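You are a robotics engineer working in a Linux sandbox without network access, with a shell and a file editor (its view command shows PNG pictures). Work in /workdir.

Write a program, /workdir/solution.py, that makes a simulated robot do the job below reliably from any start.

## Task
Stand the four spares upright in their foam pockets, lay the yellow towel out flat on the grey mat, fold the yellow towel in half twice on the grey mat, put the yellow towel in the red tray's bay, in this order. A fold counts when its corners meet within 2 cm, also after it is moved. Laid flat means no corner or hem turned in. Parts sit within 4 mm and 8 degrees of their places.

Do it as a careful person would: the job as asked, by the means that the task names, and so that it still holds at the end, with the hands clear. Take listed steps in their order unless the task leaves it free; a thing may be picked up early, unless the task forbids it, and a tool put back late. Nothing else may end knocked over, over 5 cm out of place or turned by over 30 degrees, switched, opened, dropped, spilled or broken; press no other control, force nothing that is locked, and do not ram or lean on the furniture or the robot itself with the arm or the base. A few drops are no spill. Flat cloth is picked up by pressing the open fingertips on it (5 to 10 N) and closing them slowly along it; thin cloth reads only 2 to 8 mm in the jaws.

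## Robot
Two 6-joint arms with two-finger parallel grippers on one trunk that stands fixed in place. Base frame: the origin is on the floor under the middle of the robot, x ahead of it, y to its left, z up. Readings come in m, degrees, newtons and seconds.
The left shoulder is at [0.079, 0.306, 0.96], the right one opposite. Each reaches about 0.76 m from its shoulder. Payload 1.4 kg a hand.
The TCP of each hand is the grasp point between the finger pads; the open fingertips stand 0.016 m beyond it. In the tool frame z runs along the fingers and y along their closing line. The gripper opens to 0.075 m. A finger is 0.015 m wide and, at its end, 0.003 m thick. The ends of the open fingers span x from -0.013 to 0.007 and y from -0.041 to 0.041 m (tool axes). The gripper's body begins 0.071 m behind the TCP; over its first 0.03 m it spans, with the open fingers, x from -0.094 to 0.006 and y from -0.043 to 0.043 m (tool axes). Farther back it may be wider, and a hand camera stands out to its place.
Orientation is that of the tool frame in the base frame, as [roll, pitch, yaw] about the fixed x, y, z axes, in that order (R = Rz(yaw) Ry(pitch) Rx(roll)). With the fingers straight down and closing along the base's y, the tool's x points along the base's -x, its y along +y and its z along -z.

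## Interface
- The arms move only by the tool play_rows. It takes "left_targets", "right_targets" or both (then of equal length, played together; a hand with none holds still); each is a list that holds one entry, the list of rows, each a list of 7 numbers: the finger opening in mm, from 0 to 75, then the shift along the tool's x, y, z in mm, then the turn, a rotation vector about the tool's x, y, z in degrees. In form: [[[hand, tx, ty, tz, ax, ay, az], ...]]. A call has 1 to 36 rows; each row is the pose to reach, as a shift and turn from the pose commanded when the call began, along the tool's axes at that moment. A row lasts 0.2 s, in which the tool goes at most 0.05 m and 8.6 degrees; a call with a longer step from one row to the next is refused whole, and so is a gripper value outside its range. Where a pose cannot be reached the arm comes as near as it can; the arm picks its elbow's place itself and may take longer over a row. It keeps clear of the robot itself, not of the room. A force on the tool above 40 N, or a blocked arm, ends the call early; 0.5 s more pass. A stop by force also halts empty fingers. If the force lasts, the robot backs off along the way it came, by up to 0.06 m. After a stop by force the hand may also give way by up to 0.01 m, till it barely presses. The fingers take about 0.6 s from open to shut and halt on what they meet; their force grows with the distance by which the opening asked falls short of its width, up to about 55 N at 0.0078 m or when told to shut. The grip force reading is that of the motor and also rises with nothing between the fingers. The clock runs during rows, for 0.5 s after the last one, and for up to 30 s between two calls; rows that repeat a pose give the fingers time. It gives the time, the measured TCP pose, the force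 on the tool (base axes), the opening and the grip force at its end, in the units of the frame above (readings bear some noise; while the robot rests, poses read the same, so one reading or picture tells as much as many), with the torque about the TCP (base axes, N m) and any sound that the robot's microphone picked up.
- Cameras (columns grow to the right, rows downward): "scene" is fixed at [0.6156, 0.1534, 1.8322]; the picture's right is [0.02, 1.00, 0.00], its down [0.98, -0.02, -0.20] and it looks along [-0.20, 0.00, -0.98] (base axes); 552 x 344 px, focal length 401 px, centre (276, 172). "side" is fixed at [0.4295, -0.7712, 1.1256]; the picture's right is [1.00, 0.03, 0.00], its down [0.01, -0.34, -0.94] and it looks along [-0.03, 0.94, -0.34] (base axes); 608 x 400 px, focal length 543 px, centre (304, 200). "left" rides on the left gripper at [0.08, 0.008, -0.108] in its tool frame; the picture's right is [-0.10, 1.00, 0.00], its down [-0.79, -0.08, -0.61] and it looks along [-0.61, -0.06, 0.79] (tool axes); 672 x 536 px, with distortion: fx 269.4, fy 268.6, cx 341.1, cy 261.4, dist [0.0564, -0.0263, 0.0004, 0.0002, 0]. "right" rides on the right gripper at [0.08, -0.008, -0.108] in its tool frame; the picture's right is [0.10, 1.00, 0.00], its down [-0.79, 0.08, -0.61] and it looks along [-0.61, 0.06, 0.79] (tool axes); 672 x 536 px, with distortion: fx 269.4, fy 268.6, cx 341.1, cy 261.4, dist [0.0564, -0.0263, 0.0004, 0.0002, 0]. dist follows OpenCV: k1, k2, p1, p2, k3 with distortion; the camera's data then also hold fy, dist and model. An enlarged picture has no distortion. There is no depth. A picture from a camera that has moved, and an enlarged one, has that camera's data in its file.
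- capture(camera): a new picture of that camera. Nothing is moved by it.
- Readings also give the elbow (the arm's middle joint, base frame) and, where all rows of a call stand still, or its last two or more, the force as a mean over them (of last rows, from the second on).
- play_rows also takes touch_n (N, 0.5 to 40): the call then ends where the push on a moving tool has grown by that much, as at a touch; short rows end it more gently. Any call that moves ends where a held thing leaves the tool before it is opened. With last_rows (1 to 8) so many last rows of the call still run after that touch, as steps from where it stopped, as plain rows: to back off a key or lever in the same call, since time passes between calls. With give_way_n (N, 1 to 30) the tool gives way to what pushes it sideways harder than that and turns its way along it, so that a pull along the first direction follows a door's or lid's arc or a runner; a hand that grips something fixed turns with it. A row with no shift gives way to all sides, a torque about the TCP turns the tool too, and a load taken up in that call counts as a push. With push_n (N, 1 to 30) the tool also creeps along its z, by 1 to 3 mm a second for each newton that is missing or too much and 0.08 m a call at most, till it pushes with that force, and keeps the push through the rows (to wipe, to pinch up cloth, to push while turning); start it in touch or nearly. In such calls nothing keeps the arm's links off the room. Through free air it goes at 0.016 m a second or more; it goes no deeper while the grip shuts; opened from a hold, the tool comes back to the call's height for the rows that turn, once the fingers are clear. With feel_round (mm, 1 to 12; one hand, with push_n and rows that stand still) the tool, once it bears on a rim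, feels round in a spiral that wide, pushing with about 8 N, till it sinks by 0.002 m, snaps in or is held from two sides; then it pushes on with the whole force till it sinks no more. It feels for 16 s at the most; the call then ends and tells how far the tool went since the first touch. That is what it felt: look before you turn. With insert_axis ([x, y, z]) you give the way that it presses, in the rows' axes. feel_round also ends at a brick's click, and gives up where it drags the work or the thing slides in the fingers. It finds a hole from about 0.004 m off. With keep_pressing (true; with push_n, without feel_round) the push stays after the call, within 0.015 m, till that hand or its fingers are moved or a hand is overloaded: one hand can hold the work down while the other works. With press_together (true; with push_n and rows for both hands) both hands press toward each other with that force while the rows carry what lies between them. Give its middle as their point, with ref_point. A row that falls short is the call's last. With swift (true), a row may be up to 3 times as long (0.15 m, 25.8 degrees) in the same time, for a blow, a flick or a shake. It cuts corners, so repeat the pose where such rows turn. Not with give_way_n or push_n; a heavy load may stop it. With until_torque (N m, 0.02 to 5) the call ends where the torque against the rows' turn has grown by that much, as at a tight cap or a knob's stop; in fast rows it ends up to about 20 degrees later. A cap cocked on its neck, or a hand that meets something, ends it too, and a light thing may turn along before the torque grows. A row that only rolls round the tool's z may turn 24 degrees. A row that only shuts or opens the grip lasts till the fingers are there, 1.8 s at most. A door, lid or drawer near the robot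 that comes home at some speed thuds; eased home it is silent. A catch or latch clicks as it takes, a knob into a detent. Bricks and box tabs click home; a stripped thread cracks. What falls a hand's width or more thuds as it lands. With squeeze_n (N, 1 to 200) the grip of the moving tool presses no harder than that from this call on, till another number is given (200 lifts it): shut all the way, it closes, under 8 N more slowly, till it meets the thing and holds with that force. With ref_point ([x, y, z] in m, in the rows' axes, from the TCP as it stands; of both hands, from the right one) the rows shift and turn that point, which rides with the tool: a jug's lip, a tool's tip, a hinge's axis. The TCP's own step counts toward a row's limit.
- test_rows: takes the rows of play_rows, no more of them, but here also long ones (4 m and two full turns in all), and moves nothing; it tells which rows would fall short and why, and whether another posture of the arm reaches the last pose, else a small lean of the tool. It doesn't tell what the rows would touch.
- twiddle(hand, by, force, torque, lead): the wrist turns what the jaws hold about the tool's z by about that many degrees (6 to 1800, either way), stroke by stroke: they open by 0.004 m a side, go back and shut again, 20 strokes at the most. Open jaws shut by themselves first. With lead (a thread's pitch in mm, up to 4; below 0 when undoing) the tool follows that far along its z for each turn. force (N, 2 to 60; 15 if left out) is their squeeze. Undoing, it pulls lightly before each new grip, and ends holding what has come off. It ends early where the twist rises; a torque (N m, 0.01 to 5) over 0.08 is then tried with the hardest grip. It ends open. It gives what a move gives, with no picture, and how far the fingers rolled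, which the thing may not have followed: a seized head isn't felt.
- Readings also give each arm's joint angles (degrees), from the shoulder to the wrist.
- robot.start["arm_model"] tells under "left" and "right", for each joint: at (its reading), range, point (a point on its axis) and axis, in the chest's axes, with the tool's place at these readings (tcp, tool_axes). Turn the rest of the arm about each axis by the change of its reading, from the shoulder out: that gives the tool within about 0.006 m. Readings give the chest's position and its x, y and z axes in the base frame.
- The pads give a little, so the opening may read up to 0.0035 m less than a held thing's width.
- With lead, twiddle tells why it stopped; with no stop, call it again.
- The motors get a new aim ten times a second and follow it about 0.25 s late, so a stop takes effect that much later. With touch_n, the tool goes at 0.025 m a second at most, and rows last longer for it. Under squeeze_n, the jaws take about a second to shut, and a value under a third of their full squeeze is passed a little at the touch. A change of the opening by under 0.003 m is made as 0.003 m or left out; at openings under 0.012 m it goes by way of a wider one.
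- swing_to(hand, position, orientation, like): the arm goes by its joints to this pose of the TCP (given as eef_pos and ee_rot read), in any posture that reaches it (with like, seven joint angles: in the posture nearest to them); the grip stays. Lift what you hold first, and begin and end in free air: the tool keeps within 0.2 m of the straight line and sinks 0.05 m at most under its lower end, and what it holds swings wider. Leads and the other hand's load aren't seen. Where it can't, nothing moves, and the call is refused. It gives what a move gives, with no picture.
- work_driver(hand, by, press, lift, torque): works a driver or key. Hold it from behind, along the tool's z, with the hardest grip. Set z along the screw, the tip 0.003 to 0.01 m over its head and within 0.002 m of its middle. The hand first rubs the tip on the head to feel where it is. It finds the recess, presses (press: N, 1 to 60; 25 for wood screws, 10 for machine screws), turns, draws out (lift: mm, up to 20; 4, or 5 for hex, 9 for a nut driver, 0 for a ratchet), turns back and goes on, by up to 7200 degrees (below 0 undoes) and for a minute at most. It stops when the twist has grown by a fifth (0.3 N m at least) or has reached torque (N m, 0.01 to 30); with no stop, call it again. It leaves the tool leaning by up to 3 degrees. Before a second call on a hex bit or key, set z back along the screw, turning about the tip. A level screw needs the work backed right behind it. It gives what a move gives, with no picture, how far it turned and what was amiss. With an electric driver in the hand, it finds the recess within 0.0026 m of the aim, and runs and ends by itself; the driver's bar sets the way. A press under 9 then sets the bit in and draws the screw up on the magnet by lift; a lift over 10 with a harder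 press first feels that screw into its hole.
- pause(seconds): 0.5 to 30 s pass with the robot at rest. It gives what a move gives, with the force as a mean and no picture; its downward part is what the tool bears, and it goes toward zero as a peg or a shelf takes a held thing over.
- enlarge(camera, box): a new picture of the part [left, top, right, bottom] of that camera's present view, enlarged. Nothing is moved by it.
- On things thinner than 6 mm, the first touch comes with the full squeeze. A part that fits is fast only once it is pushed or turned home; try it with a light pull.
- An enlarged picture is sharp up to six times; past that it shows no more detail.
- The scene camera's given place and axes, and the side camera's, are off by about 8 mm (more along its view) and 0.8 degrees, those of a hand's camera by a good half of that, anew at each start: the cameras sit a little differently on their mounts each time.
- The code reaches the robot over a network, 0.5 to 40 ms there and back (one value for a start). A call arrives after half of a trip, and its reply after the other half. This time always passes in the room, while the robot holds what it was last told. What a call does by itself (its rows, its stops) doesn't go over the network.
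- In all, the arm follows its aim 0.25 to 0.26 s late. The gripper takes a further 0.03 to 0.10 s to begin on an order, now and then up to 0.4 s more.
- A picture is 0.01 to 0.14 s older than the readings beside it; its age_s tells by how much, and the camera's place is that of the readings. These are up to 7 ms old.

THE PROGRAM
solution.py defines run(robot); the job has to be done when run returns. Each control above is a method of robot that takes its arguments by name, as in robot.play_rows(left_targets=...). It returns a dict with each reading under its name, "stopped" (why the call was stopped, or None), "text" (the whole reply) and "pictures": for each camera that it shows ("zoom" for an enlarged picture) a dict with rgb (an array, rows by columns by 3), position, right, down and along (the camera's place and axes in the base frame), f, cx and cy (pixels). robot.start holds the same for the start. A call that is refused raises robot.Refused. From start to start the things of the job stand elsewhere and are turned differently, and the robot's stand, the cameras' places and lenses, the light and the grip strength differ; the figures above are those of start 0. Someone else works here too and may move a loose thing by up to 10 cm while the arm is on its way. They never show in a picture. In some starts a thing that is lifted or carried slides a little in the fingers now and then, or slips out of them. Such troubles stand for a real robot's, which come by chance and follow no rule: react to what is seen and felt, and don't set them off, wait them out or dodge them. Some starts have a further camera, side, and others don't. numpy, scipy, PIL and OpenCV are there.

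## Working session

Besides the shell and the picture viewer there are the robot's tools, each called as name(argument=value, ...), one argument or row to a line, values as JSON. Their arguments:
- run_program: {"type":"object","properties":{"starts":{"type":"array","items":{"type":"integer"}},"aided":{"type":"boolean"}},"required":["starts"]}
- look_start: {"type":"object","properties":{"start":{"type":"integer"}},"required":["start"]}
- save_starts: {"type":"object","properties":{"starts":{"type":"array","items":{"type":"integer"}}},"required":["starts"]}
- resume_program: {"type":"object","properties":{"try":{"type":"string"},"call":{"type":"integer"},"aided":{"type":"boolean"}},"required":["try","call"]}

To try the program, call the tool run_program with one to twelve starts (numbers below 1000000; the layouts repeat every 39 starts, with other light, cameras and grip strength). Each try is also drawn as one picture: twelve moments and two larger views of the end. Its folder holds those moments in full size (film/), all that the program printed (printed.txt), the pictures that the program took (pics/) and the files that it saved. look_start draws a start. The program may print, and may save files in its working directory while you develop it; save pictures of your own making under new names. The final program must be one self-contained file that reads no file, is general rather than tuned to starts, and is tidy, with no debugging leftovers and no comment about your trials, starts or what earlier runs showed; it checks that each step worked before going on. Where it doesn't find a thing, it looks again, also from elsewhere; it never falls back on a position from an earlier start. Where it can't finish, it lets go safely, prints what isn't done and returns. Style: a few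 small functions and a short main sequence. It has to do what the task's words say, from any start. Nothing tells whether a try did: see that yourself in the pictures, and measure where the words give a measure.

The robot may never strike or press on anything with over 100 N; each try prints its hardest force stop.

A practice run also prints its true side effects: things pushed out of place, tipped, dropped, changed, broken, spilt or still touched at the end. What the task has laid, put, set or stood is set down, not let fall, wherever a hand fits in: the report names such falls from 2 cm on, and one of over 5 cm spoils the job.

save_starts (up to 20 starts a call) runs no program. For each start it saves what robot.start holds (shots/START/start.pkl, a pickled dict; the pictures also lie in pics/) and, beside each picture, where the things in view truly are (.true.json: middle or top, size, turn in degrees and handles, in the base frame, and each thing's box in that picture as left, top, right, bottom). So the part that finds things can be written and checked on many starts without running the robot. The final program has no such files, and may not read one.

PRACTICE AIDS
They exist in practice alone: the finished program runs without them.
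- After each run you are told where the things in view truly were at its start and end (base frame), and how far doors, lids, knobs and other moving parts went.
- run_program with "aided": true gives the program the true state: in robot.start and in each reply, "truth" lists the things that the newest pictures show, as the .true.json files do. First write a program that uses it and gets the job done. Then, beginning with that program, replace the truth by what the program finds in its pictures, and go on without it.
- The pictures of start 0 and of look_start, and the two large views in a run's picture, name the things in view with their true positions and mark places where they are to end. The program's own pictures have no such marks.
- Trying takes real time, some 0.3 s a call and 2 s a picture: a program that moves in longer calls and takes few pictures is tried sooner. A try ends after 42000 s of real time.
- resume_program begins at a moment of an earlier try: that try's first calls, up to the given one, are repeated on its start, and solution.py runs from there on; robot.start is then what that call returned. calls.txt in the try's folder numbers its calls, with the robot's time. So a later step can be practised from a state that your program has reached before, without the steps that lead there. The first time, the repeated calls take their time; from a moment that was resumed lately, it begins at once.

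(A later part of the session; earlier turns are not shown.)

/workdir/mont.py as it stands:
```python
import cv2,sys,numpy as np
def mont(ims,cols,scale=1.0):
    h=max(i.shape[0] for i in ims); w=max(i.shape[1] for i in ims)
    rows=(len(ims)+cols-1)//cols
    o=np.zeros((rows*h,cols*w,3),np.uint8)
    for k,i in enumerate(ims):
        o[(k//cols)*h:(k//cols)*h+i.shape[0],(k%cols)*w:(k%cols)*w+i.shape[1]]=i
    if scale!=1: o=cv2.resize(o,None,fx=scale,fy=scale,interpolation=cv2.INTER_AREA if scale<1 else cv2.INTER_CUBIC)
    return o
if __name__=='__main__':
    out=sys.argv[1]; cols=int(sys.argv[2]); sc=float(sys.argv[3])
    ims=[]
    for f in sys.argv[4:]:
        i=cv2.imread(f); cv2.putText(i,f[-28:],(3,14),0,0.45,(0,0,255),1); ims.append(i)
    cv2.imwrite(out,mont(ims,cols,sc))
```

```bash
cd /workdir && cat src/j_towel.py src/k_folds.py
```

```text
# ---------------------------------------------------------------- spreading the towel

DIAGONAL = norm(TOWEL_SIZE)
APART = 0.26  # the least distance at which the hands work together


def misses(rig, point):
    """How often a pinch near this point has failed since the last good one."""
    return sum(norm(point - missed) < 0.025 for missed in rig.missed)


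def try_pinches(rig, corner, *pinches):
    rig.missed.append(corner.point)
    take(rig, *pinches)
    rig.missed.clear()


def take_any_corner(rig, outline):
    """Takes the crisp corner that juts out most and has been missed least; returns the hand."""
    def rank(corner):
        return misses(rig, corner.point), corner.flaw + 20 * outline.bulk(corner.point)

    for corner in sorted(outline.corners()[:8], key=rank):
        pinch = min((corner_pinch(rig, hand, corner) for hand in HANDS), key=lambda way: way.cost)
        if pinch.cost < np.inf:
            try_pinches(rig, corner, pinch)
            return pinch.hand
    raise Trouble("no corner of the towel can be reached")


def take_second_corner(rig, holder, choose, outline=None, near=None):
    """While one hand holds the towel, the other takes the corner that choose finds; tells whether it did."""
    for _ in range(2):
        corner = choose(outline or see_towel(rig, [OTHER[holder]], near))
        if not corner or norm((corner.point - rig.arm[holder].pose[0])[:2]) < APART:
            break
        try:
            take(rig, corner_pinch(rig, OTHER[holder], corner))
            return True
        except Trouble as trouble:
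            note("TROUBLE", trouble)  #dbg
            check_hold(rig, [holder])
            outline = None
    note("TROUBLE no second corner")  #dbg
    return False


def take_lowest_corner(rig, holder):
    """Hangs the towel from one hand, trails its lowest corner on the mat, and takes that with the other."""
    arm, way = rig.arm[holder], unit([0.22, 0.26 * SIDE[holder], 0])
    start = work_centre(rig) - 0.09 * X - 0.14 * SIDE[holder] * Y
    start[1] += SIDE[holder] * max(0.0, norm((start - arm.base)[:2]) - 0.62) * 1.2
    R = hand_down(way * SIDE[holder])

    def lowest(outline):
        return min(outline.corners(), key=lambda corner: corner.point @ way + 0.015 * min(corner.flaw, 4))

    rig.park([OTHER[holder]])
    for length in (DIAGONAL, 0.37):
        rise = [(at_height(arm.pose[0], max(arm.pose[0][2], TABLE + 0.15)), arm.aim[1]),
                (at_height(work_centre(rig), TABLE + 0.35), R), (start + (length + 0.015) * Z, R)]
        carry(rig, {holder: rise}, step=0.04)
        trail = ((0.08, 0.04), (0.2, 0.13), (0.36, 0.31))
        carry(rig, {holder: [(start + ahead * way + (length - down) * Z, R) for ahead, down in trail]})
        outline = see_towel(rig, [], start)
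        note("trail", round(length, 2), round((arm.pose[0] - lowest(outline).point) @ way, 3), round(lowest(outline).flaw, 1))  #dbg
        if (arm.pose[0] - lowest(outline).point) @ way > APART:
            break
    return take_second_corner(rig, holder, lowest, outline, start)


def long_hem(outline, end):
    """The corner whose long hem runs to this end of the towel's diagonal, with that hem's exposure."""
    found = []
    for corner in outline.corners():
        line = at_height(end - corner.point, 0)
        edge = max(corner.edges, key=lambda e: e @ line)
        if corner.flaw < 3.5 and 0.26 < norm(line) < 0.41 and edge @ unit(line) > 0.86 and line[0] > 0.07:
            found.append((outline.exposure(corner, edge), corner))
    note("hems", end, [(round(float(s), 2), c.point[:2].round(3).tolist()) for s, c in found])  #dbg
    return max(found, key=first, default=(0.7, None))


def take_upper_flap(rig, line):
    """Lays down the towel that hangs by its diagonal, and changes one grip for the corner of the upper flap.

    Returns the hand that kept its grip, and whether the other has the corner."""
    line.lay(0.2, 0.055, lean=0.35)
    outline = see_towel(rig, [])
    holder = max(HANDS, key=lambda hand: long_hem(outline, rig.arm[hand].pose[0])[0])
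    rig.grip([OTHER[holder]], 0.03)
    return holder, take_second_corner(rig, holder, lambda seen: long_hem(seen, rig.arm[holder].pose[0])[1])


def take_long_side(rig, outline):
    """Takes both ends of a long side if the towel lies nearly open; tells whether it did."""
    corners, pairs = outline.corners() if outline.area > 0.65 * np.prod(TOWEL_SIZE) else [], []
    for a, b in itertools.permutations(corners, 2):
        line = a.point - b.point
        if line[1] > 0.15 and -0.07 < norm(line) - TOWEL_SIZE[1] < 0.02 and misses(rig, a.point) < 2:
            along = {"left": max(a.edges, key=lambda e: -e @ line), "right": max(b.edges, key=lambda e: e @ line)}
            if min(-along["left"] @ unit(line), along["right"] @ unit(line)) > 0.88:
                pinches = [hem_pinch(rig, hand, corner, along[hand], camera=-along[hand])
                           for hand, corner in zip(HANDS, (a, b))]
                pairs.append((a.flaw + b.flaw + 3 * sum(pinch.cost for pinch in pinches), a, pinches))
    cost, corner, pinches = min(pairs, key=first, default=(np.inf, None, None))
    if cost < 12:
        try_pinches(rig, corner, *pinches)
    return cost < 12


class Line:
    """The towel hanging from both hands, pulled taut between them."""

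    def __init__(self, rig):
        self.rig, self.centre = rig, work_centre(rig) - TOWEL_SIZE[0] / 2 * X
        line = rig.arm["left"].pose[0] - rig.arm["right"].pose[0]
        square = turn(Z * (np.pi / 2 - bearing(line)))
        closings = {hand: unit(at_height(square @ rig.arm[hand].aim[1][:, 1], 0)) for hand in HANDS}
        self.turns = {hand: hand_down(c[0] * X if abs(c[0]) > 0.42 else c) for hand, c in closings.items()}
        self.span, top = max(0.22, norm(line) - 0.02), TOWEL_SIZE[0] + 0.02
        rising = {hand: (at_height(arm.pose[0], max(arm.pose[0][2], TABLE + 0.12)), arm.aim[1])
                  for hand, arm in rig.arm.items()}
        carry(rig, {hand: [rising[hand], self.pose(hand, -0.02, top)] for hand in HANDS})
        while self.span < DIAGONAL and self.gap() > self.span - 0.011:
            self.span += 0.022
            carry(rig, {hand: self.pose(hand, -0.02, top) for hand in HANDS})
        note("stretch", round(self.span, 3), round(self.gap(), 3), [np.degrees(bearing(R[:, 1])).round() for R in self.turns.values()])  #dbg
        self.span = self.gap() - 0.003

    def gap(self):
        return norm(self.rig.arm["left"].pose[0] - self.rig.arm["right"].pose[0])

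    def pose(self, hand, ahead, height, lean=0.0):
        place = self.centre + [ahead, SIDE[hand] * self.span / 2, height]
        return place, turn(-SIDE[hand] * lean * X) @ self.turns[hand]

    def lay(self, depth, end_height, lean=0.0):
        """Draws the hands away from the robot and down, so that cloth of this depth settles behind them."""
        way = [(-0.05, depth + 0.02), (0.01, depth - 0.015), (0.55 * depth, 0.48 * depth),
               (depth - 0.02, 0.022 + end_height, lean), (depth, end_height, lean)]
        carry(self.rig, {hand: [self.pose(hand, *point) for point in way] for hand in HANDS})


def find_long_side(rig, holder):
    """From a hold anywhere on the towel, works on until the hands hold a long side; returns its line."""
    failures = 0
    for _ in range(6):
        taken = take_lowest_corner(rig, holder)
        line = taken and Line(rig)
        if taken and line.span > 0.39:
            holder, taken = take_upper_flap(rig, line)
            line = taken and Line(rig)
            if taken and 0.29 < line.span < 0.385:
                return line
        if not taken:
            failures += 1
            if failures == 2:
                break
        elif 0.325 < line.span < 0.385:
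            return line
        else:
            rig.grip([holder], 0.03)
            holder = OTHER[holder]
    raise Trouble("no long side of the towel was found")


def spread_towel(rig, outline):
    """Hangs the towel up by a long side and lays it out on the mat."""
    line = Line(rig) if take_long_side(rig, outline) else find_long_side(rig, take_any_corner(rig, outline))
    line.lay(TOWEL_SIZE[0] - 0.02, 0.008)
    let_go(rig, {hand: X for hand in HANDS})


def lies_flat(rig, outline):
    """Whether the towel shows as its full rectangle, with four crisp corners and square to the robot."""
    box, corners = outline.box(), outline.corners()[:4]
    missing = max(min(norm(corner.point - point) for corner in corners) for point in box.corners())
    note("flat?", box.size, round(np.degrees(box.yaw), 1), round(outline.area / np.prod(TOWEL_SIZE), 3), round(missing, 4), [round(float(c.flaw), 1) for c in corners], rig.bench.mat.outside(outline.points).max().round(4), box.centre - work_centre(rig))  #dbg
    return (outline.area > 0.98 * np.prod(TOWEL_SIZE) and missing < 0.014 and corners[-1].flaw < 1.7
            and abs(box.yaw) < 0.14 and np.abs(box.size - TOWEL_SIZE - 0.006).max() < 0.014)


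# ---------------------------------------------------------------- folding and stowing

def lay_over(rig, goals, across, layers):
    """Carries the held cloth across in an arch and lets go of it at the goals.

    The fingers come to point back along the cloth, so that its hem is not bent up."""
    ways, ends, reach, lean = {}, {}, P["reach%d" % layers], P["lean%d" % layers]
    for hand, (b, R) in goals.items():
        a = b - max(reach, (b - rig.arm[hand].pose[0]) @ across) * across
        arch = [(a + (b - a) * along + reach * up * Z, leaning(R, -across, lean * min(1, 1.4 * along)))
                for along, up in P["arch%d" % layers]]
        ways[hand] = [pose for pose in arch if (pose[0] - rig.arm[hand].pose[0]) @ across > 0]
        ends[hand] = b + P["end%d" % layers] * Z, leaning(R, -across, lean)
    carry(rig, ways, step=0.025)
    glance(rig, "arched")  #dbg
    for hand in goals:
        rig.look(hand)
    carry(rig, ends, step=0.01)
    rig.settle(ends, 0.004, 1)
    glance(rig, "placed"); note("   lean", [np.degrees(np.arcsin(-rig.arm[h].pose[1][:, 2] @ across)).round() for h in ends])  #dbg
    let_go(rig, {hand: across for hand in ends})
    glance(rig, "let go")  #dbg


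def slide(rig, way):
    """Presses the left hand's fingertips on the towel and slides it along."""
    rig.travel({"left": raised(way[0], 0.045)})
    rig.move({"left": way[0]}, step=0.012)
    glance(rig, "pressed")  #dbg
    rig.move({"left": way[1:]}, step=0.018, forces={"left": -P["patn"] * Z})
    if LOOKS: rig.look("left"); glance(rig, "slid")  #dbg
    rig.lift(["left"], 0.05, step=0.02)


def fold_away(rig, outline):
    """Lifts the near long side, draws the towel toward the robot, and lays that side on the far one."""
    ahead, left, _ = outline.box().axes.T
    near = {hand: outline.tip(SIDE[hand] * left - ahead) for hand in HANDS}
    pinches = [Pinch(rig, hand, outline.nearest(near[hand] - INSET * SIDE[hand] * left), ahead, SIDE[hand] * left,
                     tab=P["tab1"], steady=True) for hand in HANDS]
    take(rig, *pinches)
    span = norm(rig.arm["left"].pose[0] - rig.arm["right"].pose[0])
    drawn = np.array([max(0.24, rig.bench.mat.corners()[:, 0].min() - 0.045), work_centre(rig)[1], TABLE + 0.14])
    turns = {pinch.hand: hand_down(X * np.sign(pinch.closing[0])) for pinch in pinches}
    carry(rig, {hand: [(drawn + [out, SIDE[hand] * span / 2, 0], turns[hand]) for out in (0.07, 0)] for hand in HANDS},
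          step=0.025)
    outline, goals = Outline(rig.overview(work_centre(rig) - 0.08 * X, 0.24)), {}
    glance(rig, "drawn")  #dbg
    ends = {hand: outline.tip(SIDE[hand] * Y + 1.5 * X) for hand in HANDS}
    if abs(norm(ends["left"] - ends["right"]) - TOWEL_SIZE[1] - 0.006) > 0.02:
        raise Trouble("the towel's far corners are not in view")
    left = unit(ends["left"] - ends["right"])
    ahead, middle = np.cross(left, Z), at_height((ends["left"] + ends["right"]) / 2, TABLE)
    for hand in HANDS:
        goal = middle + (SIDE[hand] * (span / 2 + 0.002) + P["shear"]) * left - P["short1"][hand] * ahead
        goals[hand] = goal, turn(Z * bearing(ahead)) @ turns[hand]
        note("FOLD", hand, "start", rel(rig, near[hand]), "end", rel(rig, ends[hand]), "b", rel(rig, goal), "w", rig.arm[hand].width)  #dbg
    lay_over(rig, goals, ahead, 1)
    return list(ends.values())


def fold_across(rig, outline):
    """Folds the right end of the strip onto the left one, or first moves it away from the tray to make room."""
    ahead, left, _ = outline.box().axes.T
    start, end = (outline.nearest(outline.tip(ahead + side * left) - P["inset2"] * ahead) for side in (-1, 1))
    pinch = Pinch(rig, "left", start, left, layers=2, tab=P["tab2"], steady=True)
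    if pinch.cost == np.inf:
        pinch = Pinch(rig, "left", start + 0.025 * left, left, layers=2)
        (p, R), rig.arm["left"].opening = pinch.pose(), pinch.opening
        return slide(rig, [(p, R), (p + 0.018 * left, R)])
    take(rig, pinch)
    goal = at_height(end, TABLE) - P["short2"] * left + P["aside2"] * ahead
    note("FOLD left start", rel(rig, start), "end", rel(rig, end), "b", rel(rig, goal), "w", rig.arm["left"].width, "VARIANT", P["inset2"], P["tab2"], P["aside2"])  #dbg
    lay_over(rig, {"left": (goal, hand_down(pinch.closing))}, left, 2)
    return [outline.tip(ahead + left)]


def corner_hold(box):
    """The pose in which the open fingers rest on the folded towel, in line with its loose corner, in its frame."""
    diagonal = unit([*box.size, 0])
    return np.r_[box.size / 2, 4 * LAYER] - (P["pat"] + 0.0375) * diagonal, hand_down(-diagonal)


def turn_bundle(rig, outline):
    """Presses on the folded towel and slides it round, so that the right hand reaches its loose corners."""
    arm, box, bench = rig.arm["left"], outline.box(), rig.bench
    goal = Rect([max(0.27, bench.mat.corners()[:, 0].min() + 0.015) + BUNDLE[1] / 2,
                 bench.tray.corners()[:, 1].max() + 0.04 + BUNDLE[0] / 2, TABLE], bench.bay.yaw + np.pi / 2, BUNDLE)
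    way = [compose((at_height(box.centre + (goal.centre - box.centre) * shift, TABLE - 0.002),
                    turn(Z * (box.yaw + (goal.yaw - box.yaw) * twist))), corner_hold(box))
           for shift, twist in ((0, 0), (0.25, 0), (0.5, 0.4), (0.75, 0.8), (1, 1))]
    arm.opening = 0.075
    slide(rig, [(p, turn(Z * np.pi) @ R) for p, R in way])


def stow(rig, outline):
    """Takes the folded towel by its four loose corners, hangs it over the bay and lays it in."""
    box, bay = outline.box(), rig.bench.bay
    ahead, left, _ = box.axes.T
    hem = outline.nearest(outline.tip(left - ahead) - P["inset3"] * left)
    pinch = Pinch(rig, "right", hem, ahead, -left, layers=4, tab=P["tab3"], steady=True)
    take(rig, pinch)
    length = at_height(box.point(box.size[0] / 2, 0) - pinch.pose(0)[0], 0)

    def arc(points):
        p, R = pinch.pose(0)
        return {"right": [(p + along * length + up * norm(length) * Z, R) for along, up in points]}

    carry(rig, arc(P["lifting"]), step=0.025)
    spin = turn(Z * (bay.yaw - box.yaw))
    pinch.hem = bay.point(P["goal3"], 0) + spin @ at_height(pinch.hem - box.centre, 0)
    pinch.inward, pinch.closing, length = spin @ pinch.inward, spin @ pinch.closing, spin @ length
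    carry(rig, arc(P["laying"][:1]), step=0.025)
    if LOOKS: rig.look("right"); glance(rig, "hanging")  #dbg
    carry(rig, arc(P["laying"][1:]), step=0.02)
    pinch.scoop = P["lean3"]
    undo(rig, pinch)
    if LOOKS: rig.look("right"); glance(rig, "left")  #dbg
```

```bash
cd /workdir && for s in 39 40 41 42 44 46 48 49 53 58; do echo "== $s"; grep -hE "^(STEP|flat\?|folded\?|MISFIT|SPREAD|TROUBLE|RESULT|TOWEL)" runs/027_start$s/log.txt | cut -c1-230; done | head -230
```

```text
== 39
TOWEL 83 241.6 box [162. 245.] at [-47. -36.] yaw 20.5 area 0.242 TRUE [[-47, 74, 3], [9, -20, 4], [-30, -164, 3], [-11, 49, 30]] open 0.26 d01,12,23,30,02,13=[109, 149, 214, 43, 238, 72]
flat? [0.1615 0.2446] 20.5 0.242 0.1099 [1.2, 1.3, 1.7, 1.7] -0.0728 [ 0.0248 -0.0574  0.003 ]
STEP spread_towel 241.6
TOWEL 86 268.1 box [196. 116.] at [-74. -12.] yaw 12.6 area 0.141 TRUE [[-125, -84, 3], [-44, -67, 3], [67, 151, 161], [-48, 167, 4]] open 0.35 d01,12,23,30,02,13=[83, 245, 116, 263, 304, 234]
TOWEL 88 300.3 box [158. 444.] at [-81.  26.] yaw -1.2 area 0.352 TRUE [[-11, -209, 69], [-165, -49, 4], [1, 252, 62], [-152, 81, 7]] open 0.41 d01,12,23,30,02,13=[222, 344, 230, 322, 461, 130]
TOWEL 89 305.5 box [184. 427.] at [-62.  26.] yaw -10.0 area 0.452 TRUE [[-11, -213, 68], [-167, -63, 4], [68, 222, 17], [-151, 68, 7]] open 0.49 d01,12,23,30,02,13=[216, 369, 268, 314, 442, 132]
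TOWEL 91 346.7 box [278. 376.] at [-68.  32.] yaw -0.5 area 0.909 TRUE [[73, -135, 8], [-179, -157, 3], [-198, 219, 3], [75, 193, 8]] open 0.91 d01,12,23,30,02,13=[253, 377, 275, 328, 447, 433]
flat? [0.278  0.3757] -0.5 0.909 0.0316 [0.8, 0.8, 1.3, 3.3] -0.0177 [0.004  0.0107 0.003 ]
STEP spread_towel 346.7
TOWEL 95 392.6 box [279. 375.] at [-69.  30.] yaw -3.9 area 0.981 TRUE [[-215, -147, 6], [59, -159, 7], [82, 209, 10], [-186, 219, 3]] open 0.99 d01,12,23,30,02,13=[274, 368, 268, 368, 464, 451]
flat? [0.2791 0.3755] -3.9 0.981 0.0152 [0.5, 0.8, 0.8, 1.5] -0.0098 [0.0026 0.0094 0.003 ]
STEP spread_towel 392.6
TOWEL 99 438.3 box [275. 377.] at [-58.  26.] yaw 0.6 area 0.977 TRUE [[78, -161, 4], [-187, -165, 3], [-192, 214, 3], [77, 200, 13]] open 0.97 d01,12,23,30,02,13=[265, 379, 270, 361, 463, 451]
flat? [0.2755 0.3767] 0.6 0.977 0.0169 [0.6, 0.8, 0.8, 1.7] -0.0281 [0.0139 0.0055 0.003 ]
STEP spread_towel 438.3
TOWEL 103 482.7 box [280. 377.] at [-68.  28.] yaw -2.8 area 0.988 TRUE [[-210, -153, 6], [64, -161, 6], [78, 206, 10], [-188, 219, 3]] open 0.99 d01,12,23,30,02,13=[274, 367, 266, 373, 460, 456]
flat? [0.2797 0.3769] -2.8 0.988 0.0128 [0.8, 0.9, 0.9, 1.1] -0.0138 [0.0037 0.0075 0.003 ]
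STEP fold_away 482.7
TOWEL 110 520.5 box [148. 380.] at [-144.   13.] yaw -0.6 area 0.501 TRUE [[-67, -162, 14], [-91, -178, 3], [-68, 191, 3], [-66, 198, 12]] open 0.51 d01,12,23,30,02,13=[29, 369, 7, 360, 353, 377]
folded? [ 6.6 -1.4] 0.91
MISFIT 112 2 true 7 seen 2 with covered 11 [[-67, 198, 14], [-69, 198, 6], [-67, 197, 6], [-67, 197, 6], [-76, 191, 3]]
MISFIT 113 2 true 29 seen 31 with covered 44 [[-64, -165, 14], [-92, -177, 6], [-72, -167, 6], [-70, -165, 6], [-107, -173, 3]]
flat? [0.1476 0.3796] -0.6 0.501 0.0161 [0.5, 0.8, 0.9, 1.5] -0.0068 [-0.0726 -0.0085  0.003 ]
SPREAD fold_away 113 [7, 29] {}
RESULT True False 520.5
== 40
TROUBLE 160.7 a move was stopped
TOWEL 93 271.7 box [158. 244.] at [-44. -37.] yaw 21.5 area 0.233 TRUE [[-48, 73, 3], [9, -20, 4], [-29, -164, 3], [-12, 49, 30]] open 0.26 d01,12,23,30,02,13=[109, 149, 214, 43, 238, 72]
flat? [0.1576 0.2438] 21.5 0.233 0.1104 [1.2, 1.4, 1.5, 1.5] -0.0766 [ 0.0248 -0.0595  0.003 ]
STEP spread_towel 271.7
TROUBLE 290.9 a move was stopped
TOWEL 96 295.5 box [170. 254.] at [-43. -45.] yaw 25.1 area 0.288 TRUE [[-48, 73, 3], [9, -18, 3], [32, -134, 3], [-15, 47, 31]] open 0.31 d01,12,23,30,02,13=[107, 118, 187, 42, 222, 69]
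flat? [0.1703 0.2536] 25.1 0.288 0.0713 [0.8, 1.4, 2.1, 2.4] -0.0629 [ 0.0255 -0.0682  0.003 ]
STEP spread_towel 295.5
TOWEL 99 322.8 box [143. 235.] at [-65. -17.] yaw -21.7 area 0.245 TRUE [[-150, -50, 3], [-102, 87, 4], [76, 155, 154], [75, 80, 3]] open 0.35 d01,12,23,30,02,13=[146, 190, 75, 260, 305, 177]
TOWEL 101 351.4 box [184. 445.] at [-93.   9.] yaw 3.5 area 0.416 TRUE [[-35, -207, 27], [-133, -68, 3], [-1, 232, 61], [-192, 90, 4]] open 0.45 d01,12,23,30,02,13=[171, 327, 238, 336, 440, 168]
TOWEL 102 356.2 box [211. 414.] at [-39.   4.] yaw 22.7 area 0.550 TRUE [[18, -197, 7], [-130, -57, 3], [1, 233, 61], [-197, 107, 3]] open 0.58 d01,12,23,30,02,13=[204, 318, 234, 372, 430, 176]
TOWEL 104 394.8 box [281. 377.] at [-75.  25.] yaw -1.0 area 0.980 TRUE [[-212, -161, 3], [63, -155, 7], [72, 195, 4], [-199, 217, 3]] open 0.98 d01,12,23,30,02,13=[275, 350, 272, 378, 455, 455]
flat? [0.2813 0.3766] -1.0 0.98 0.0167 [0.7, 0.8, 0.9, 1.2] -0.0087 [-0.0063  0.0019  0.003 ]
STEP spread_towel 394.8
TOWEL 108 433.1 box [278. 377.] at [-70.  18.] yaw 2.2 area 0.991 TRUE [[75, -161, 13], [-187, -173, 3], [-212, 200, 4], [64, 208, 8]] open 0.99 d01,12,23,30,02,13=[262, 374, 276, 369, 462, 456]
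flat? [0.2784 0.3766] 2.2 0.991 0.0158 [0.7, 0.7, 0.8, 1.0] -0.0116 [-0.0011 -0.0052  0.003 ]
STEP spread_towel 433.1
TOWEL 112 471.3 box [278. 378.] at [-59.  18.] yaw 0.3 area 0.995 TRUE [[-190, -170, 3], [82, -159, 13], [77, 206, 3], [-192, 208, 3]] open 0.98 d01,12,23,30,02,13=[272, 365, 269, 378, 461, 458]
flat? [0.2782 0.3783] 0.3 0.995 0.0098 [0.5, 0.7, 0.8, 0.8] -0.0272 [ 0.0101 -0.005   0.003 ]
STEP fold_away 471.3
TOWEL 119 507.9 box [139. 381.] at [-139.   26.] yaw -2.1 area 0.497 TRUE [[-77, -159, 13], [-73, -162, 9], [-61, 206, 3], [-66, 214, 10]] open 0.53 d01,12,23,30,02,13=[5, 368, 9, 373, 365, 376]
folded? [-2.  -0.4] 0.956
MISFIT 121 2 true 9 seen 11 with covered 11 [[-68, 214, 14], [-69, 214, 6], [-69, 214, 6], [-62, 205, 6], [-71, 204, 3]]
MISFIT 122 2 true 5 seen 6 with covered 6 [[-79, -159, 14], [-75, -163, 6], [-75, -163, 6], [-74, -162, 6], [-76, -159, 3]]
SPREAD fold_away 122 [5, 9] {}
STEP fold_across 507.9
TOWEL 125 538.1 box [139. 191.] at [-136.  125.] yaw -3.3 area 0.246 TRUE [[-60, 212, 13], [-61, 206, 19], [-63, 210, 3], [-68, 217, 10]] open 0.26 d01,12,23,30,02,13=[6, 4, 9, 9, 4, 13]
folded? [-4.7 -2.8] 0.941
MISFIT 127 4 true 13 seen 7 with covered 10 [[-63, 205, 26], [-62, 212, 6], [-62, 212, 6], [-61, 210, 6], [-70, 212, 3]]
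SPREAD fold_across 127 [4, 4, 6, 9, 9, 13] {}
STEP turn_bundle 538.1
TOWEL 128 558.0 box [191. 138.] at [-115.  -81.] yaw -2.0 area 0.243 TRUE [[-204, -9, 14], [-196, -7, 19], [-201, -12, 3], [-208, -18, 10]] open 0.26 d01,12,23,30,02,13=[8, 7, 9, 10, 4, 16]
folded? [-6.  -3.4] 0.939
MISFIT 130 4 true 16 seen 10 with covered 10 [[-196, -8, 26], [-204, -10, 6], [-206, -11, 6], [-206, -11, 6]]
SPREAD turn_bundle 130 [4, 7, 8, 9, 10, 16] {}
STEP stow 558.0
TOWEL 134 595.9 box [194. 144.] at [  30. -338.] yaw -4.0 area 0.252 TRUE [[-60, -258, 37], [-58, -260, 44], [-49, -266, 7], [-46, -269, 12]] open 0.26 d01,12,23,30,02,13=[3, 11, 4, 18, 14, 15]
folded? [-0.3 -0. ] 0.92
MISFIT 136 4 true 18 seen 4 with covered 4 [[-59, -267, 30], [-61, -269, 10], [-62, -270, 10], [-62, -270, 10]]
SPREAD stow 136 [3, 4, 11, 14, 15, 18] {}
RESULT True True 595.9
== 41
TOWEL 83 235.9 box [159. 242.] at [-45. -36.] yaw 21.6 area 0.228 TRUE [[-47, 74, 3], [9, -20, 4], [-30, -164, 3], [-11, 49, 30]] open 0.26 d01,12,23,30,02,13=[109, 149, 214, 43, 238, 72]
flat? [0.159  0.2417] 21.6 0.228 0.1429 [1.4, 1.5, 1.6, 1.6] -0.0759 [ 0.0141 -0.0502  0.003 ]
STEP spread_towel 235.9
TOWEL 86 265.9 box [183.  93.] at [-38.  69.] yaw 16.3 area 0.100 TRUE [[-116, -104, 3], [-98, -74, 33], [80, 147, 146], [42, 129, 3]] open 0.34 d01,12,23,30,02,13=[35, 283, 42, 282, 318, 247]
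TOWEL 87 274.6 box [149.  61.] at [-86. -79.] yaw 20.9 area 0.059 TRUE [[-146, -122, 3], [-184, -56, 42], [81, 147, 57], [7, 48, 3]] open 0.41 d01,12,23,30,02,13=[76, 334, 124, 228, 352, 217]
TOWEL 89 305.9 box [183. 474.] at [-72. -12.] yaw -0.1 area 0.474 TRUE [[6, -218, 63], [-162, -48, 5], [8, 244, 49], [-165, 82, 3]] open 0.5 d01,12,23,30,02,13=[239, 337, 237, 345, 462, 129]
TOWEL 90 311.1 box [207. 463.] at [-63. -17.] yaw -2.7 area 0.558 TRUE [[8, -221, 63], [-166, -60, 5], [14, 222, 13], [-165, 71, 3]] open 0.57 d01,12,23,30,02,13=[237, 335, 235, 339, 443, 131]
TOWEL 92 345.3 box [276. 377.] at [-62.  20.] yaw -1.3 area 0.975 TRUE [[78, -162, 13], [-193, -165, 5], [-190, 211, 12], [79, 196, 14]] open 0.98 d01,12,23,30,02,13=[270, 376, 269, 358, 459, 452]
flat? [0.2763 0.3768] -1.3 0.975 0.0134 [0.6, 0.6, 0.8, 1.3] -0.0249 [-0.003   0.0073  0.003 ]
STEP spread_towel 345.3
TOWEL 96 386.0 box [280. 378.] at [-67.  10.] yaw -0.4 area 1.003 TRUE [[-202, -177, 3], [73, -173, 5], [76, 200, 3], [-200, 200, 3]] open 1.0 d01,12,23,30,02,13=[275, 373, 276, 377, 468, 463]
flat? [0.2796 0.3778] -0.4 1.003 0.0092 [0.4, 0.8, 0.9, 0.9] -0.0174 [-0.0079 -0.0066  0.003 ]
STEP fold_away 386.0
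TOWEL 103 424.2 box [142. 386.] at [-123.   19.] yaw -0.1 area 0.506 TRUE [[-54, -163, 10], [-58, -166, 3], [-50, 207, 3], [-50, 211, 13]] open 0.52 d01,12,23,30,02,13=[5, 373, 4, 374, 370, 377]
folded? [1.3 4.5] 0.937
MISFIT 105 2 true 4 seen 2 with covered 9 [[-51, 209, 14], [-52, 210, 6], [-52, 210, 6], [-51, 209, 6], [-55, 202, 3]]
MISFIT 106 2 true 5 seen 4 with covered 5 [[-54, -161, 14], [-55, -165, 6], [-55, -165, 6], [-55, -165, 6], [-57, -165, 3]]
SPREAD fold_away 106 [4, 5] {}
STEP fold_across 424.2
TOWEL 109 453.6 box [146. 193.] at [-117.  120.] yaw -2.3 area 0.260 TRUE [[-38, 208, 17], [-50, 198, 23], [-51, 211, 3], [-51, 214, 12]] open 0.28 d01,12,23,30,02,13=[16, 13, 3, 14, 13, 16]
folded? [ 2.4 -1.4] 0.938
MISFIT 111 4 true 16 seen 18 with covered 18 [[-53, 197, 26], [-55, 213, 6], [-40, 206, 6], [-39, 204, 6], [-54, 209, 3]]
folded? [   5.4 -188.4] 0.938
flat? [0.1464 0.1926] -2.3 0.26 0.0161 [1.2, 1.4, 1.7, 2.1] -0.0325 [-0.0576  0.0957  0.003 ]
SPREAD fold_across 111 [3, 13, 13, 14, 16, 16] {}
STEP spread_towel 453.6
TOWEL 113 484.6 box [101.  88.] at [ 15. 100.] yaw 2.7 area 0.056 TRUE [[-7, 119, 3], [55, 121, 3], [66, 85, 3], [11, 107, 3]] open 0.24 d01,12,23,30,02,13=[62, 38, 60, 22, 81, 46]
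TOWEL 114 493.4 box [163. 111.] at [-12. 122.] yaw 8.7 area 0.124 TRUE [[-66, 62, 5], [4, 54, 4], [24, 36, 3], [-38, 80, 3]] open 0.29 d01,12,23,30,02,13=[70, 27, 75, 33, 93, 49]
TROUBLE no second corner
TOWEL 115 502.8 box [109.  77.] at [ 11. 101.] yaw -2.4 area 0.054 TRUE [[-12, 117, 3], [74, 112, 3], [74, 93, 4], [12, 104, 6]] open 0.22 d01,12,23,30,02,13=[86, 19, 64, 27, 90, 63]
TOWEL 116 511.6 box [164. 111.] at [-12. 121.] yaw 12.0 area 0.127 TRUE [[-75, 78, 3], [8, 53, 3], [16, 22, 3], [-35, 73, 3]] open 0.3 d01,12,23,30,02,13=[86, 32, 72, 40, 107, 47]
TROUBLE no second corner
TROUBLE 511.6 no long side of the towel was found
TOWEL 117 528.2 box [184. 185.] at [-105.   85.] yaw -17.7 area 0.276 TRUE [[-156, 50, 3], [-81, 39, 7], [-50, 12, 4], [-104, 52, 2]] open 0.3 d01,12,23,30,02,13=[76, 42, 67, 52, 113, 26]
flat? [0.184  0.1852] -17.7 0.276 0.09 [0.9, 1.4, 1.7, 2.3] -0.0301 [-0.0463  0.0667  0.003 ]
RESULT True False 528.2
== 42
TOWEL 87 250.0 box [159. 246.] at [-46. -35.] yaw 20.2 area 0.241 TRUE [[-47, 74, 3], [9, -20, 4], [-31, -164, 3], [-10, 49, 30]] open 0.26 d01,12,23,30,02,13=[109, 149, 214, 44, 238, 72]
flat? [0.1594 0.2459] 20.2 0.241 0.1128 [1.2, 1.5, 1.8, 2.6] -0.0739 [ 0.0171 -0.0648  0.003 ]
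STEP spread_towel 250.0
TOWEL 90 276.3 box [253. 145.] at [ 2. 28.] yaw 42.9 area 0.271 TRUE [[-81, -67, 3], [-13, -72, 14], [78, 163, 161], [18, 122, 3]] open 0.37 d01,12,23,30,02,13=[68, 252, 72, 213, 279, 196]
TOWEL 92 319.3 box [346. 272.] at [ 34. -24.] yaw 40.5 area 0.560 TRUE [[14, -211, 24], [-185, -34, 3], [82, 185, 5], [-91, -7, 15]] open 0.58 d01,12,23,30,02,13=[266, 345, 258, 230, 402, 97]
flat? [0.3459 0.2722] 40.5 0.56 0.215 [0.8, 1.2, 2.4, 3.1] -0.044 [ 0.0965 -0.0544  0.003 ]
STEP spread_towel 319.3
TOWEL 95 355.2 box [181. 329.] at [-35.  36.] yaw -41.6 area 0.431 TRUE [[-131, -102, 3], [-24, 73, 3], [93, 150, 165], [88, 124, 3]] open 0.5 d01,12,23,30,02,13=[205, 140, 26, 314, 337, 123]
TOWEL 97 386.3 box [163. 496.] at [-60.  33.] yaw -3.5 area 0.370 TRUE [[0, -204, 64], [-147, -24, 3], [26, 262, 68], [-127, 104, 6]] open 0.41 d01,12,23,30,02,13=[233, 334, 220, 333, 466, 129]
TOWEL 98 392.0 box [182. 441.] at [-52.   5.] yaw -9.8 area 0.472 TRUE [[0, -210, 64], [-157, -46, 3], [17, 219, 3], [-126, 84, 6]] open 0.49 d01,12,23,30,02,13=[226, 317, 196, 320, 429, 134]
TOWEL 100 425.8 box [277. 379.] at [-58.  39.] yaw -0.5 area 0.981 TRUE [[82, -144, 10], [-189, -149, 3], [-187, 228, 4], [85, 210, 5]] open 0.97 d01,12,23,30,02,13=[271, 377, 273, 354, 459, 452]
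flat? [0.2774 0.3789] -0.5 0.981 0.0182 [0.8, 0.9, 1.0, 1.1] -0.0276 [0.0048 0.0092 0.003 ]
STEP spread_towel 425.8
TOWEL 104 464.2 box [279. 379.] at [-71.  29.] yaw 1.0 area 1.005 TRUE [[-201, -161, 3], [73, -153, 9], [63, 215, 11], [-205, 213, 4]] open 1.0 d01,12,23,30,02,13=[273, 368, 268, 374, 459, 459]
flat? [0.2792 0.3786] 1.0 1.005 0.0104 [0.7, 0.9, 1.0, 1.0] -0.014 [-0.0081 -0.0008  0.003 ]
STEP fold_away 464.2
TOWEL 111 499.4 box [139. 384.] at [-131.   46.] yaw -0.9 area 0.505 TRUE [[-62, -141, 13], [-68, -145, 5], [-58, 227, 3], [-57, 234, 16]] open 0.53 d01,12,23,30,02,13=[7, 372, 7, 375, 368, 379]
folded? [-1.8  3.3] 0.96
MISFIT 113 2 true 7 seen 3 with covered 16 [[-60, 234, 14], [-61, 236, 6], [-61, 236, 6], [-61, 236, 6], [-66, 221, 3]]
MISFIT 114 2 true 7 seen 7 with covered 8 [[-64, -142, 14], [-71, -144, 6], [-65, -141, 6], [-65, -141, 6], [-63, -145, 3]]
SPREAD fold_away 114 [7, 7] {}
STEP fold_across 499.4
TOWEL 117 530.1 box [144. 197.] at [-129.  145.] yaw -4.6 area 0.263 TRUE [[-47, 234, 15], [-60, 220, 23], [-60, 226, 3], [-59, 230, 10]] open 0.28 d01,12,23,30,02,13=[19, 6, 4, 13, 15, 10]
folded? [0.1 3.4] 0.94
MISFIT 119 4 true 19 seen 20 with covered 20 [[-62, 220, 26], [-51, 237, 6], [-49, 236, 6], [-49, 236, 6], [-61, 234, 3]]
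folded? [   3.1 -183.6] 0.94
flat? [0.1441 0.1974] -4.6 0.263 0.0098 [0.6, 0.9, 1.2, 1.6] -0.0225 [-0.0667  0.1146  0.003 ]
SPREAD fold_across 119 [4, 6, 10, 13, 15, 19] {}
RESULT True False 530.1
== 44
TOWEL 83 257.6 box [157. 253.] at [-50. -35.] yaw 16.2 area 0.241 TRUE [[-47, 74, 3], [9, -20, 4], [-30, -164, 3], [-11, 49, 30]] open 0.26 d01,12,23,30,02,13=[109, 149, 214, 43, 238, 72]
flat? [0.1568 0.2525] 16.2 0.241 0.0964 [1.4, 1.4, 1.6, 2.6] -0.0709 [-0.0422 -0.0453  0.003 ]
STEP spread_towel 257.6
TOWEL 86 283.1 box [141. 287.] at [25. 27.] yaw -29.0 area 0.277 TRUE [[-46, -91, 3], [105, 60, 3], [132, 143, 166], [2, 136, 3]] open 0.32 d01,12,23,30,02,13=[214, 88, 130, 232, 295, 128]
TOWEL 88 314.0 box [192. 449.] at [-27.  18.] yaw -0.2 area 0.431 TRUE [[74, -205, 58], [-126, -44, 4], [60, 219, 70], [-81, 45, 5]] open 0.48 d01,12,23,30,02,13=[256, 322, 224, 295, 424, 100]
TOWEL 89 319.2 box [224. 388.] at [6. 4.] yaw -15.4 area 0.507 TRUE [[76, -208, 57], [-128, -50, 4], [56, 191, 3], [-82, 41, 5]] open 0.55 d01,12,23,30,02,13=[258, 303, 204, 295, 400, 102]
TOWEL 91 360.0 box [276. 375.] at [-0. -1.] yaw -1.1 area 0.930 TRUE [[135, -140, 3], [-124, -187, 4], [-128, 190, 3], [143, 160, 12]] open 0.92 d01,12,23,30,02,13=[263, 377, 273, 300, 422, 438]
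flat? [0.276  0.3753] -1.1 0.93 0.0672 [0.7, 0.7, 1.3, 1.3] -0.0862 [ 0.0077 -0.0116  0.003 ]
STEP spread_towel 360.0
TOWEL 95 398.6 box [280. 379.] at [-15.   7.] yaw 0.6 area 1.002 TRUE [[-148, -186, 3], [129, -175, 7], [122, 196, 3], [-151, 191, 3]] open 1.0 d01,12,23,30,02,13=[276, 371, 273, 377, 468, 461]
flat? [0.2801 0.3786] 0.6 1.002 0.0096 [0.6, 0.7, 0.8, 1.0] -0.0696 [-0.0076 -0.0038  0.003 ]
STEP fold_away 398.6
TOWEL 102 435.4 box [140. 383.] at [-73.  23.] yaw -2.2 area 0.502 TRUE [[-8, -167, 11], [-10, -168, 4], [4, 202, 3], [3, 207, 12]] open 0.52 d01,12,23,30,02,13=[2, 370, 5, 374, 369, 375]
folded? [-0.7  1.8] 0.951
MISFIT 104 2 true 5 seen 5 with covered 13 [[1, 206, 14], [0, 210, 6], [0, 210, 6], [1, 209, 6], [-4, 198, 3]]
MISFIT 105 2 true 2 seen 4 with covered 6 [[-9, -166, 14], [-12, -168, 6], [-10, -167, 6], [-10, -167, 6], [-7, -169, 3]]
SPREAD fold_away 105 [2, 5] {}
STEP fold_across 435.4
TOWEL 108 465.9 box [139. 196.] at [-69. 123.] yaw -4.2 area 0.255 TRUE [[11, 210, 16], [7, 198, 21], [4, 205, 3], [3, 207, 10]] open 0.27 d01,12,23,30,02,13=[13, 8, 2, 9, 9, 10]
folded? [-5.4  1.8] 0.955
MISFIT 110 4 true 13 seen 17 with covered 17 [[6, 198, 26], [7, 214, 6], [7, 214, 6], [8, 212, 6], [-1, 209, 3]]
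SPREAD fold_across 110 [2, 8, 9, 9, 10, 13] {}
STEP turn_bundle 465.9
TOWEL 111 485.1 box [197. 142.] at [-74. -86.] yaw 0.1 area 0.266 TRUE [[-165, -16, 15], [-154, -18, 21], [-160, -23, 3], [-162, -24, 9]] open 0.27 d01,12,23,30,02,13=[11, 8, 2, 9, 9, 10]
folded? [-1.8  2.9] 0.966
MISFIT 113 4 true 11 seen 16 with covered 16 [[-155, -20, 26], [-168, -14, 6], [-168, -14, 6], [-170, -15, 6]]
SPREAD turn_bundle 113 [2, 8, 9, 9, 10, 11] {}
STEP stow 485.1
TOWEL 117 522.2 box [194. 141.] at [  32. -333.] yaw -4.3 area 0.246 TRUE [[-53, -258, 16], [-48, -260, 23], [-47, -269, 7], [-51, -269, 12]] open 0.25 d01,12,23,30,02,13=[5, 9, 4, 11, 13, 9]
folded? [-3.3 -0.1] 0.919
MISFIT 119 4 true 13 seen 8 with covered 8 [[-48, -260, 30], [-56, -260, 10], [-56, -260, 10], [-56, -260, 10]]
SPREAD stow 119 [4, 5, 9, 9, 11, 13] {}
RESULT True True 522.2
== 46
TROUBLE 183.8 the crimp box did not get to its pocket
TROUBLE 350.4 the crimp box did not get to its pocket
TROUBLE 433.4 a move was stopped
TROUBLE 528.7 the capacitor is not where it was seen
TOWEL 185 534.3 box [160. 243.] at [-44. -36.] yaw 22.2 area 0.233 TRUE [[-48, 73, 3], [9, -20, 4], [-28, -164, 3], [-12, 49, 30]] open 0.26 d01,12,23,30,02,13=[109, 149, 214, 43, 238, 72]
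flat? [0.1595 0.2428] 22.2 0.233 0.1478 [1.1, 1.2, 1.6, 1.7] -0.0757 [ 0.024  -0.0352  0.003 ]
RESULT True False 534.3
== 48
TROUBLE 252.4 an arm cannot go there
TOWEL 94 279.8 box [159. 245.] at [-45. -36.] yaw 21.1 area 0.240 TRUE [[-48, 73, 3], [9, -20, 4], [-28, -164, 3], [-12, 49, 30]] open 0.26 d01,12,23,30,02,13=[109, 149, 214, 43, 238, 72]
flat? [0.1594 0.2448] 21.1 0.24 0.1099 [1.4, 1.4, 1.6, 2.7] -0.0744 [-0.0896 -0.0601  0.003 ]
STEP spread_towel 279.8
TOWEL 97 310.6 box [136. 196.] at [ 69. -20.] yaw -32.3 area 0.179 TRUE [[-16, -83, 3], [125, -55, 12], [178, 155, 163], [61, 136, 4]] open 0.34 d01,12,23,30,02,13=[144, 217, 119, 232, 307, 201]
TROUBLE the hand did not get to the towel's hem
TOWEL 99 326.1 box [137. 196.] at [ 69. -19.] yaw -30.6 area 0.181 TRUE [[-12, -86, 3], [125, -55, 12], [179, 156, 163], [61, 136, 4]] open 0.34 d01,12,23,30,02,13=[140, 218, 120, 234, 308, 201]
TOWEL 101 359.8 box [195. 402.] at [29. 24.] yaw 0.6 area 0.414 TRUE [[115, -217, 52], [-71, -38, 3], [106, 231, 68], [-13, 36, 8]] open 0.46 d01,12,23,30,02,13=[259, 321, 228, 284, 448, 94]
TOWEL 102 366.6 box [284. 338.] at [121.  12.] yaw -34.7 area 0.579 TRUE [[137, -206, 4], [-72, -27, 3], [107, 232, 68], [-24, 52, 8]] open 0.61 d01,12,23,30,02,13=[276, 314, 222, 305, 439, 92]
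TOWEL 104 404.9 box [279. 376.] at [56.  7.] yaw 4.1 area 0.942 TRUE [[-64, -191, 3], [210, -164, 14], [190, 172, 18], [-75, 187, 4]] open 0.94 d01,12,23,30,02,13=[274, 337, 265, 378, 443, 451]
flat? [0.2786 0.3759] 4.1 0.942 0.0342 [0.6, 0.6, 0.9, 1.1] -0.0165 [ 0.0121 -0.0172  0.003 ]
STEP spread_towel 404.9
TOWEL 108 443.9 box [280. 378.] at [56. 13.] yaw 5.5 area 1.000 TRUE [[215, -160, 9], [-56, -187, 3], [-99, 188, 3], [179, 210, 7]] open 1.0 d01,12,23,30,02,13=[272, 377, 278, 371, 468, 461]
flat? [0.2797 0.3779] 5.5 1.0 0.0117 [0.7, 0.8, 0.9, 1.0] -0.0122 [ 0.0113 -0.0109  0.003 ]
STEP fold_away 443.9
TOWEL 115 479.9 box [142. 382.] at [-15.  31.] yaw 3.4 area 0.510 TRUE [[62, -156, 3], [69, -150, 11], [44, 225, 6], [46, 217, 3]] open 0.53 d01,12,23,30,02,13=[9, 376, 8, 373, 381, 368]
folded? [1.2 1.2] 0.955
MISFIT 117 2 true 8 seen 2 with covered 11 [[43, 223, 14], [43, 225, 6], [43, 225, 6], [44, 224, 6], [42, 215, 3]]
MISFIT 118 2 true 9 seen 11 with covered 13 [[67, -149, 14], [60, -157, 6], [68, -151, 6], [68, -151, 6], [55, -151, 3]]
SPREAD fold_away 118 [8, 9] {}
STEP fold_across 479.9
TOWEL 121 509.9 box [149. 207.] at [-14. 132.] yaw 4.9 area 0.279 TRUE [[39, 209, 37], [54, 241, 15], [43, 213, 7], [45, 208, 3]] open 0.29 d01,12,23,30,02,13=[35, 30, 5, 6, 6, 34]
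folded? [ 5.2 13.1] 0.92
MISFIT 123 4 true 35 seen 33 with covered 33 [[38, 211, 26], [52, 240, 6], [52, 240, 6], [52, 240, 6], [41, 223, 3]]
folded? [   8.2 -173.9] 0.92
flat? [0.1492 0.2071] 4.9 0.279 0.0339 [0.7, 1.1, 1.3, 3.3] -0.1094 [-0.0579  0.1082  0.003 ]
SPREAD fold_across 123 [5, 6, 6, 30, 34, 35] {}
STEP spread_towel 509.9
TOWEL 125 538.0 box [174. 178.] at [46.  0.] yaw -30.2 area 0.231 TRUE [[-20, 142, 7], [187, 146, 163], [-56, 2, 3], [0, -75, 8]] open 0.43 d01,12,23,30,02,13=[207, 282, 95, 218, 145, 289]
TOWEL 127 569.4 box [200. 405.] at [18. 18.] yaw -0.6 area 0.475 TRUE [[-83, 104, 3], [120, 219, 72], [34, -109, 8], [63, -211, 35]] open 0.54 d01,12,23,30,02,13=[232, 339, 106, 348, 243, 434]
TOWEL 128 575.8 box [273. 343.] at [105. -14.] yaw 19.5 area 0.557 TRUE [[-80, 100, 3], [187, 168, 8], [15, -118, 9], [60, -209, 39]] open 0.61 d01,12,23,30,02,13=[276, 334, 102, 340, 238, 397]
TOWEL 130 616.9 box [255. 364.] at [139. -16.] yaw 27.2 area 0.576 TRUE [[175, 198, 33], [-56, 84, 3], [237, -41, 8], [100, -155, 9]] open 0.59 d01,12,23,30,02,13=[257, 318, 179, 361, 246, 285]
RESULT True False 616.9
== 49
TOWEL 98 274.4 box [151. 254.] at [-45. -35.] yaw 15.9 area 0.234 TRUE [[-48, 73, 3], [9, -20, 4], [-27, -164, 3], [-12, 49, 30]] open 0.26 d01,12,23,30,02,13=[109, 149, 214, 43, 238, 72]
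flat? [0.151  0.2543] 15.9 0.234 0.0943 [1.3, 1.6, 1.7, 2.4] -0.08 [ 0.0244 -0.0575  0.003 ]
STEP spread_towel 274.4
TOWEL 101 297.8 box [163. 265.] at [-18. -40.] yaw 37.6 area 0.288 TRUE [[-82, 39, 3], [-66, -89, 3], [67, -173, 161], [-73, -60, 29]] open 0.36 d01,12,23,30,02,13=[129, 157, 179, 99, 259, 30]
TOWEL 103 328.0 box [176. 448.] at [-63.  38.] yaw -1.5 area 0.440 TRUE [[-17, 236, 60], [-153, 106, 3], [-3, -190, 66], [-154, -9, 5]] open 0.46 d01,12,23,30,02,13=[187, 332, 236, 280, 426, 115]
TOWEL 104 333.3 box [202. 436.] at [-52.  33.] yaw 6.6 area 0.535 TRUE [[-22, 234, 51], [-156, 109, 3], [61, -176, 7], [-152, -7, 5]] open 0.55 d01,12,23,30,02,13=[183, 358, 272, 273, 418, 116]
TOWEL 106 370.9 box [278. 380.] at [-50.  46.] yaw -4.0 area 1.000 TRUE [[100, 222, 12], [-172, 240, 12], [-198, -135, 3], [76, -141, 5]] open 0.99 d01,12,23,30,02,13=[273, 376, 274, 363, 465, 454]
flat? [0.2784 0.38  ] -4.0 1.0 0.0136 [0.5, 0.8, 0.9, 0.9] -0.0264 [0.0192 0.0237 0.003 ]
STEP fold_away 370.9
TOWEL 113 409.5 box [141. 385.] at [-142.   28.] yaw -1.0 area 0.509 TRUE [[-66, 206, 3], [-72, 213, 12], [-75, -160, 12], [-77, -163, 3]] open 0.51 d01,12,23,30,02,13=[9, 373, 4, 369, 366, 376]
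folded? [0.4 4. ] 0.951
MISFIT 115 2 true 9 seen 14 with covered 14 [[-72, 212, 14], [-75, 216, 6], [-73, 215, 6], [-67, 205, 6], [-72, 205, 3]]
MISFIT 116 2 true 4 seen 6 with covered 7 [[-76, -159, 14], [-79, -164, 6], [-77, -163, 6], [-75, -160, 6], [-82, -162, 3]]
SPREAD fold_away 116 [4, 9] {}
STEP fold_across 409.5
TOWEL 119 439.0 box [144. 199.] at [-142.  135.] yaw -3.1 area 0.259 TRUE [[-73, 204, 3], [-78, 209, 9], [-64, 218, 12], [-80, 205, 22]] open 0.28 d01,12,23,30,02,13=[7, 17, 21, 7, 17, 4]
folded? [0.4 5.3] 0.916
MISFIT 121 4 true 21 seen 23 with covered 23 [[-80, 205, 26], [-65, 222, 6], [-63, 221, 6], [-63, 221, 6], [-75, 215, 3]]
```

```bash
cd /workdir && cat dev/corner.py | head -40; ls runs/027_start40 | tail -30; python3 dev/t46.py 027_start40 027_start41 027_start42 027_start44 027_start48 027_start49 027_start53 027_start58 2>&1 | tail -80
```

```text
import sys,pickle,glob,cv2,numpy as np
sys.path[:0]=['/workdir']
from mont import mont
for _f in sorted(glob.glob('/workdir/src/[a-z]_*.py')): exec(compile(open(_f).read(),_f,'exec'))
# usage: bundle.py cols half(mm) run:ids  -> top-down rectified crop around towel with true corners
cols=int(sys.argv[1]); half=int(sys.argv[2])/1000; ims=[]; N=380
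for spec in sys.argv[3:]:
    d,ids=spec.split(':')
    for n in ids.split(','):
        k=pickle.load(open(glob.glob(f'runs/{d}/v{int(n):03d}_*.pkl')[0],'rb')); v=View(k['picture'],k['pose'])
        t=k['truth']['yellow towel']; mat=Rect(*k['bench']['mat']); M=np.array(k['truth']['grey mat']['top'])
        tb=lambda P: mat.centre+(np.array(P)-M)@mat.axes.T
        c=tb(t['own_corners']).mean(0); g=np.linspace(half,-half,N); G=np.stack(np.meshgrid(g,g,indexing='ij'),-1); G=np.dstack([G[...,0]+c[0],G[...,1]+c[1],np.full((N,N),0.748)])
        px=v.project(G).astype(np.float32); im=cv2.remap(v.rgb,px[...,0],px[...,1],cv2.INTER_CUBIC)[...,::-1]; im=np.clip(im*min(3,240/np.percentile(im,99)),0,255).astype(np.uint8).copy()
        for i,p in enumerate(tb(t['own_corners'])):
            q=v.on_level(v.project(p[None]),0.748)[0]; u=(c[1]+half-q[1])/2/half*N; w=(c[0]+half-q[0])/2/half*N
            cv2.circle(im,(int(u),int(w)),2,[(255,0,0),(0,160,0),(0,0,255),(255,0,255)][i],-1)
        cv2.putText(im,f"{d.split('start')[-1]}:{n} t={k['t']}",(3,14),0,0.45,(0,0,255),1); ims.append(im)
cv2.imwrite('v/a.png',mont(ims,cols))
v109_zoom.pkl
v110_left.pkl
v111_right.pkl
v112_zoom.pkl
v113_zoom.pkl
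v114_left.pkl
v115_right.pkl
v116_zoom.pkl
v117_left.pkl
v118_right.pkl
v119_zoom.pkl
v120_zoom.pkl
v121_zoom.pkl
v122_zoom.pkl
v123_left.pkl
v124_left.pkl
v125_zoom.pkl
v126_zoom.pkl
v127_zoom.pkl
v128_zoom.pkl
v129_zoom.pkl
v130_zoom.pkl
v131_right.pkl
v132_zoom.pkl
v133_zoom.pkl
v134_zoom.pkl
v135_zoom.pkl
v136_zoom.pkl
v137_zoom.pkl
v138_zoom.pkl
```

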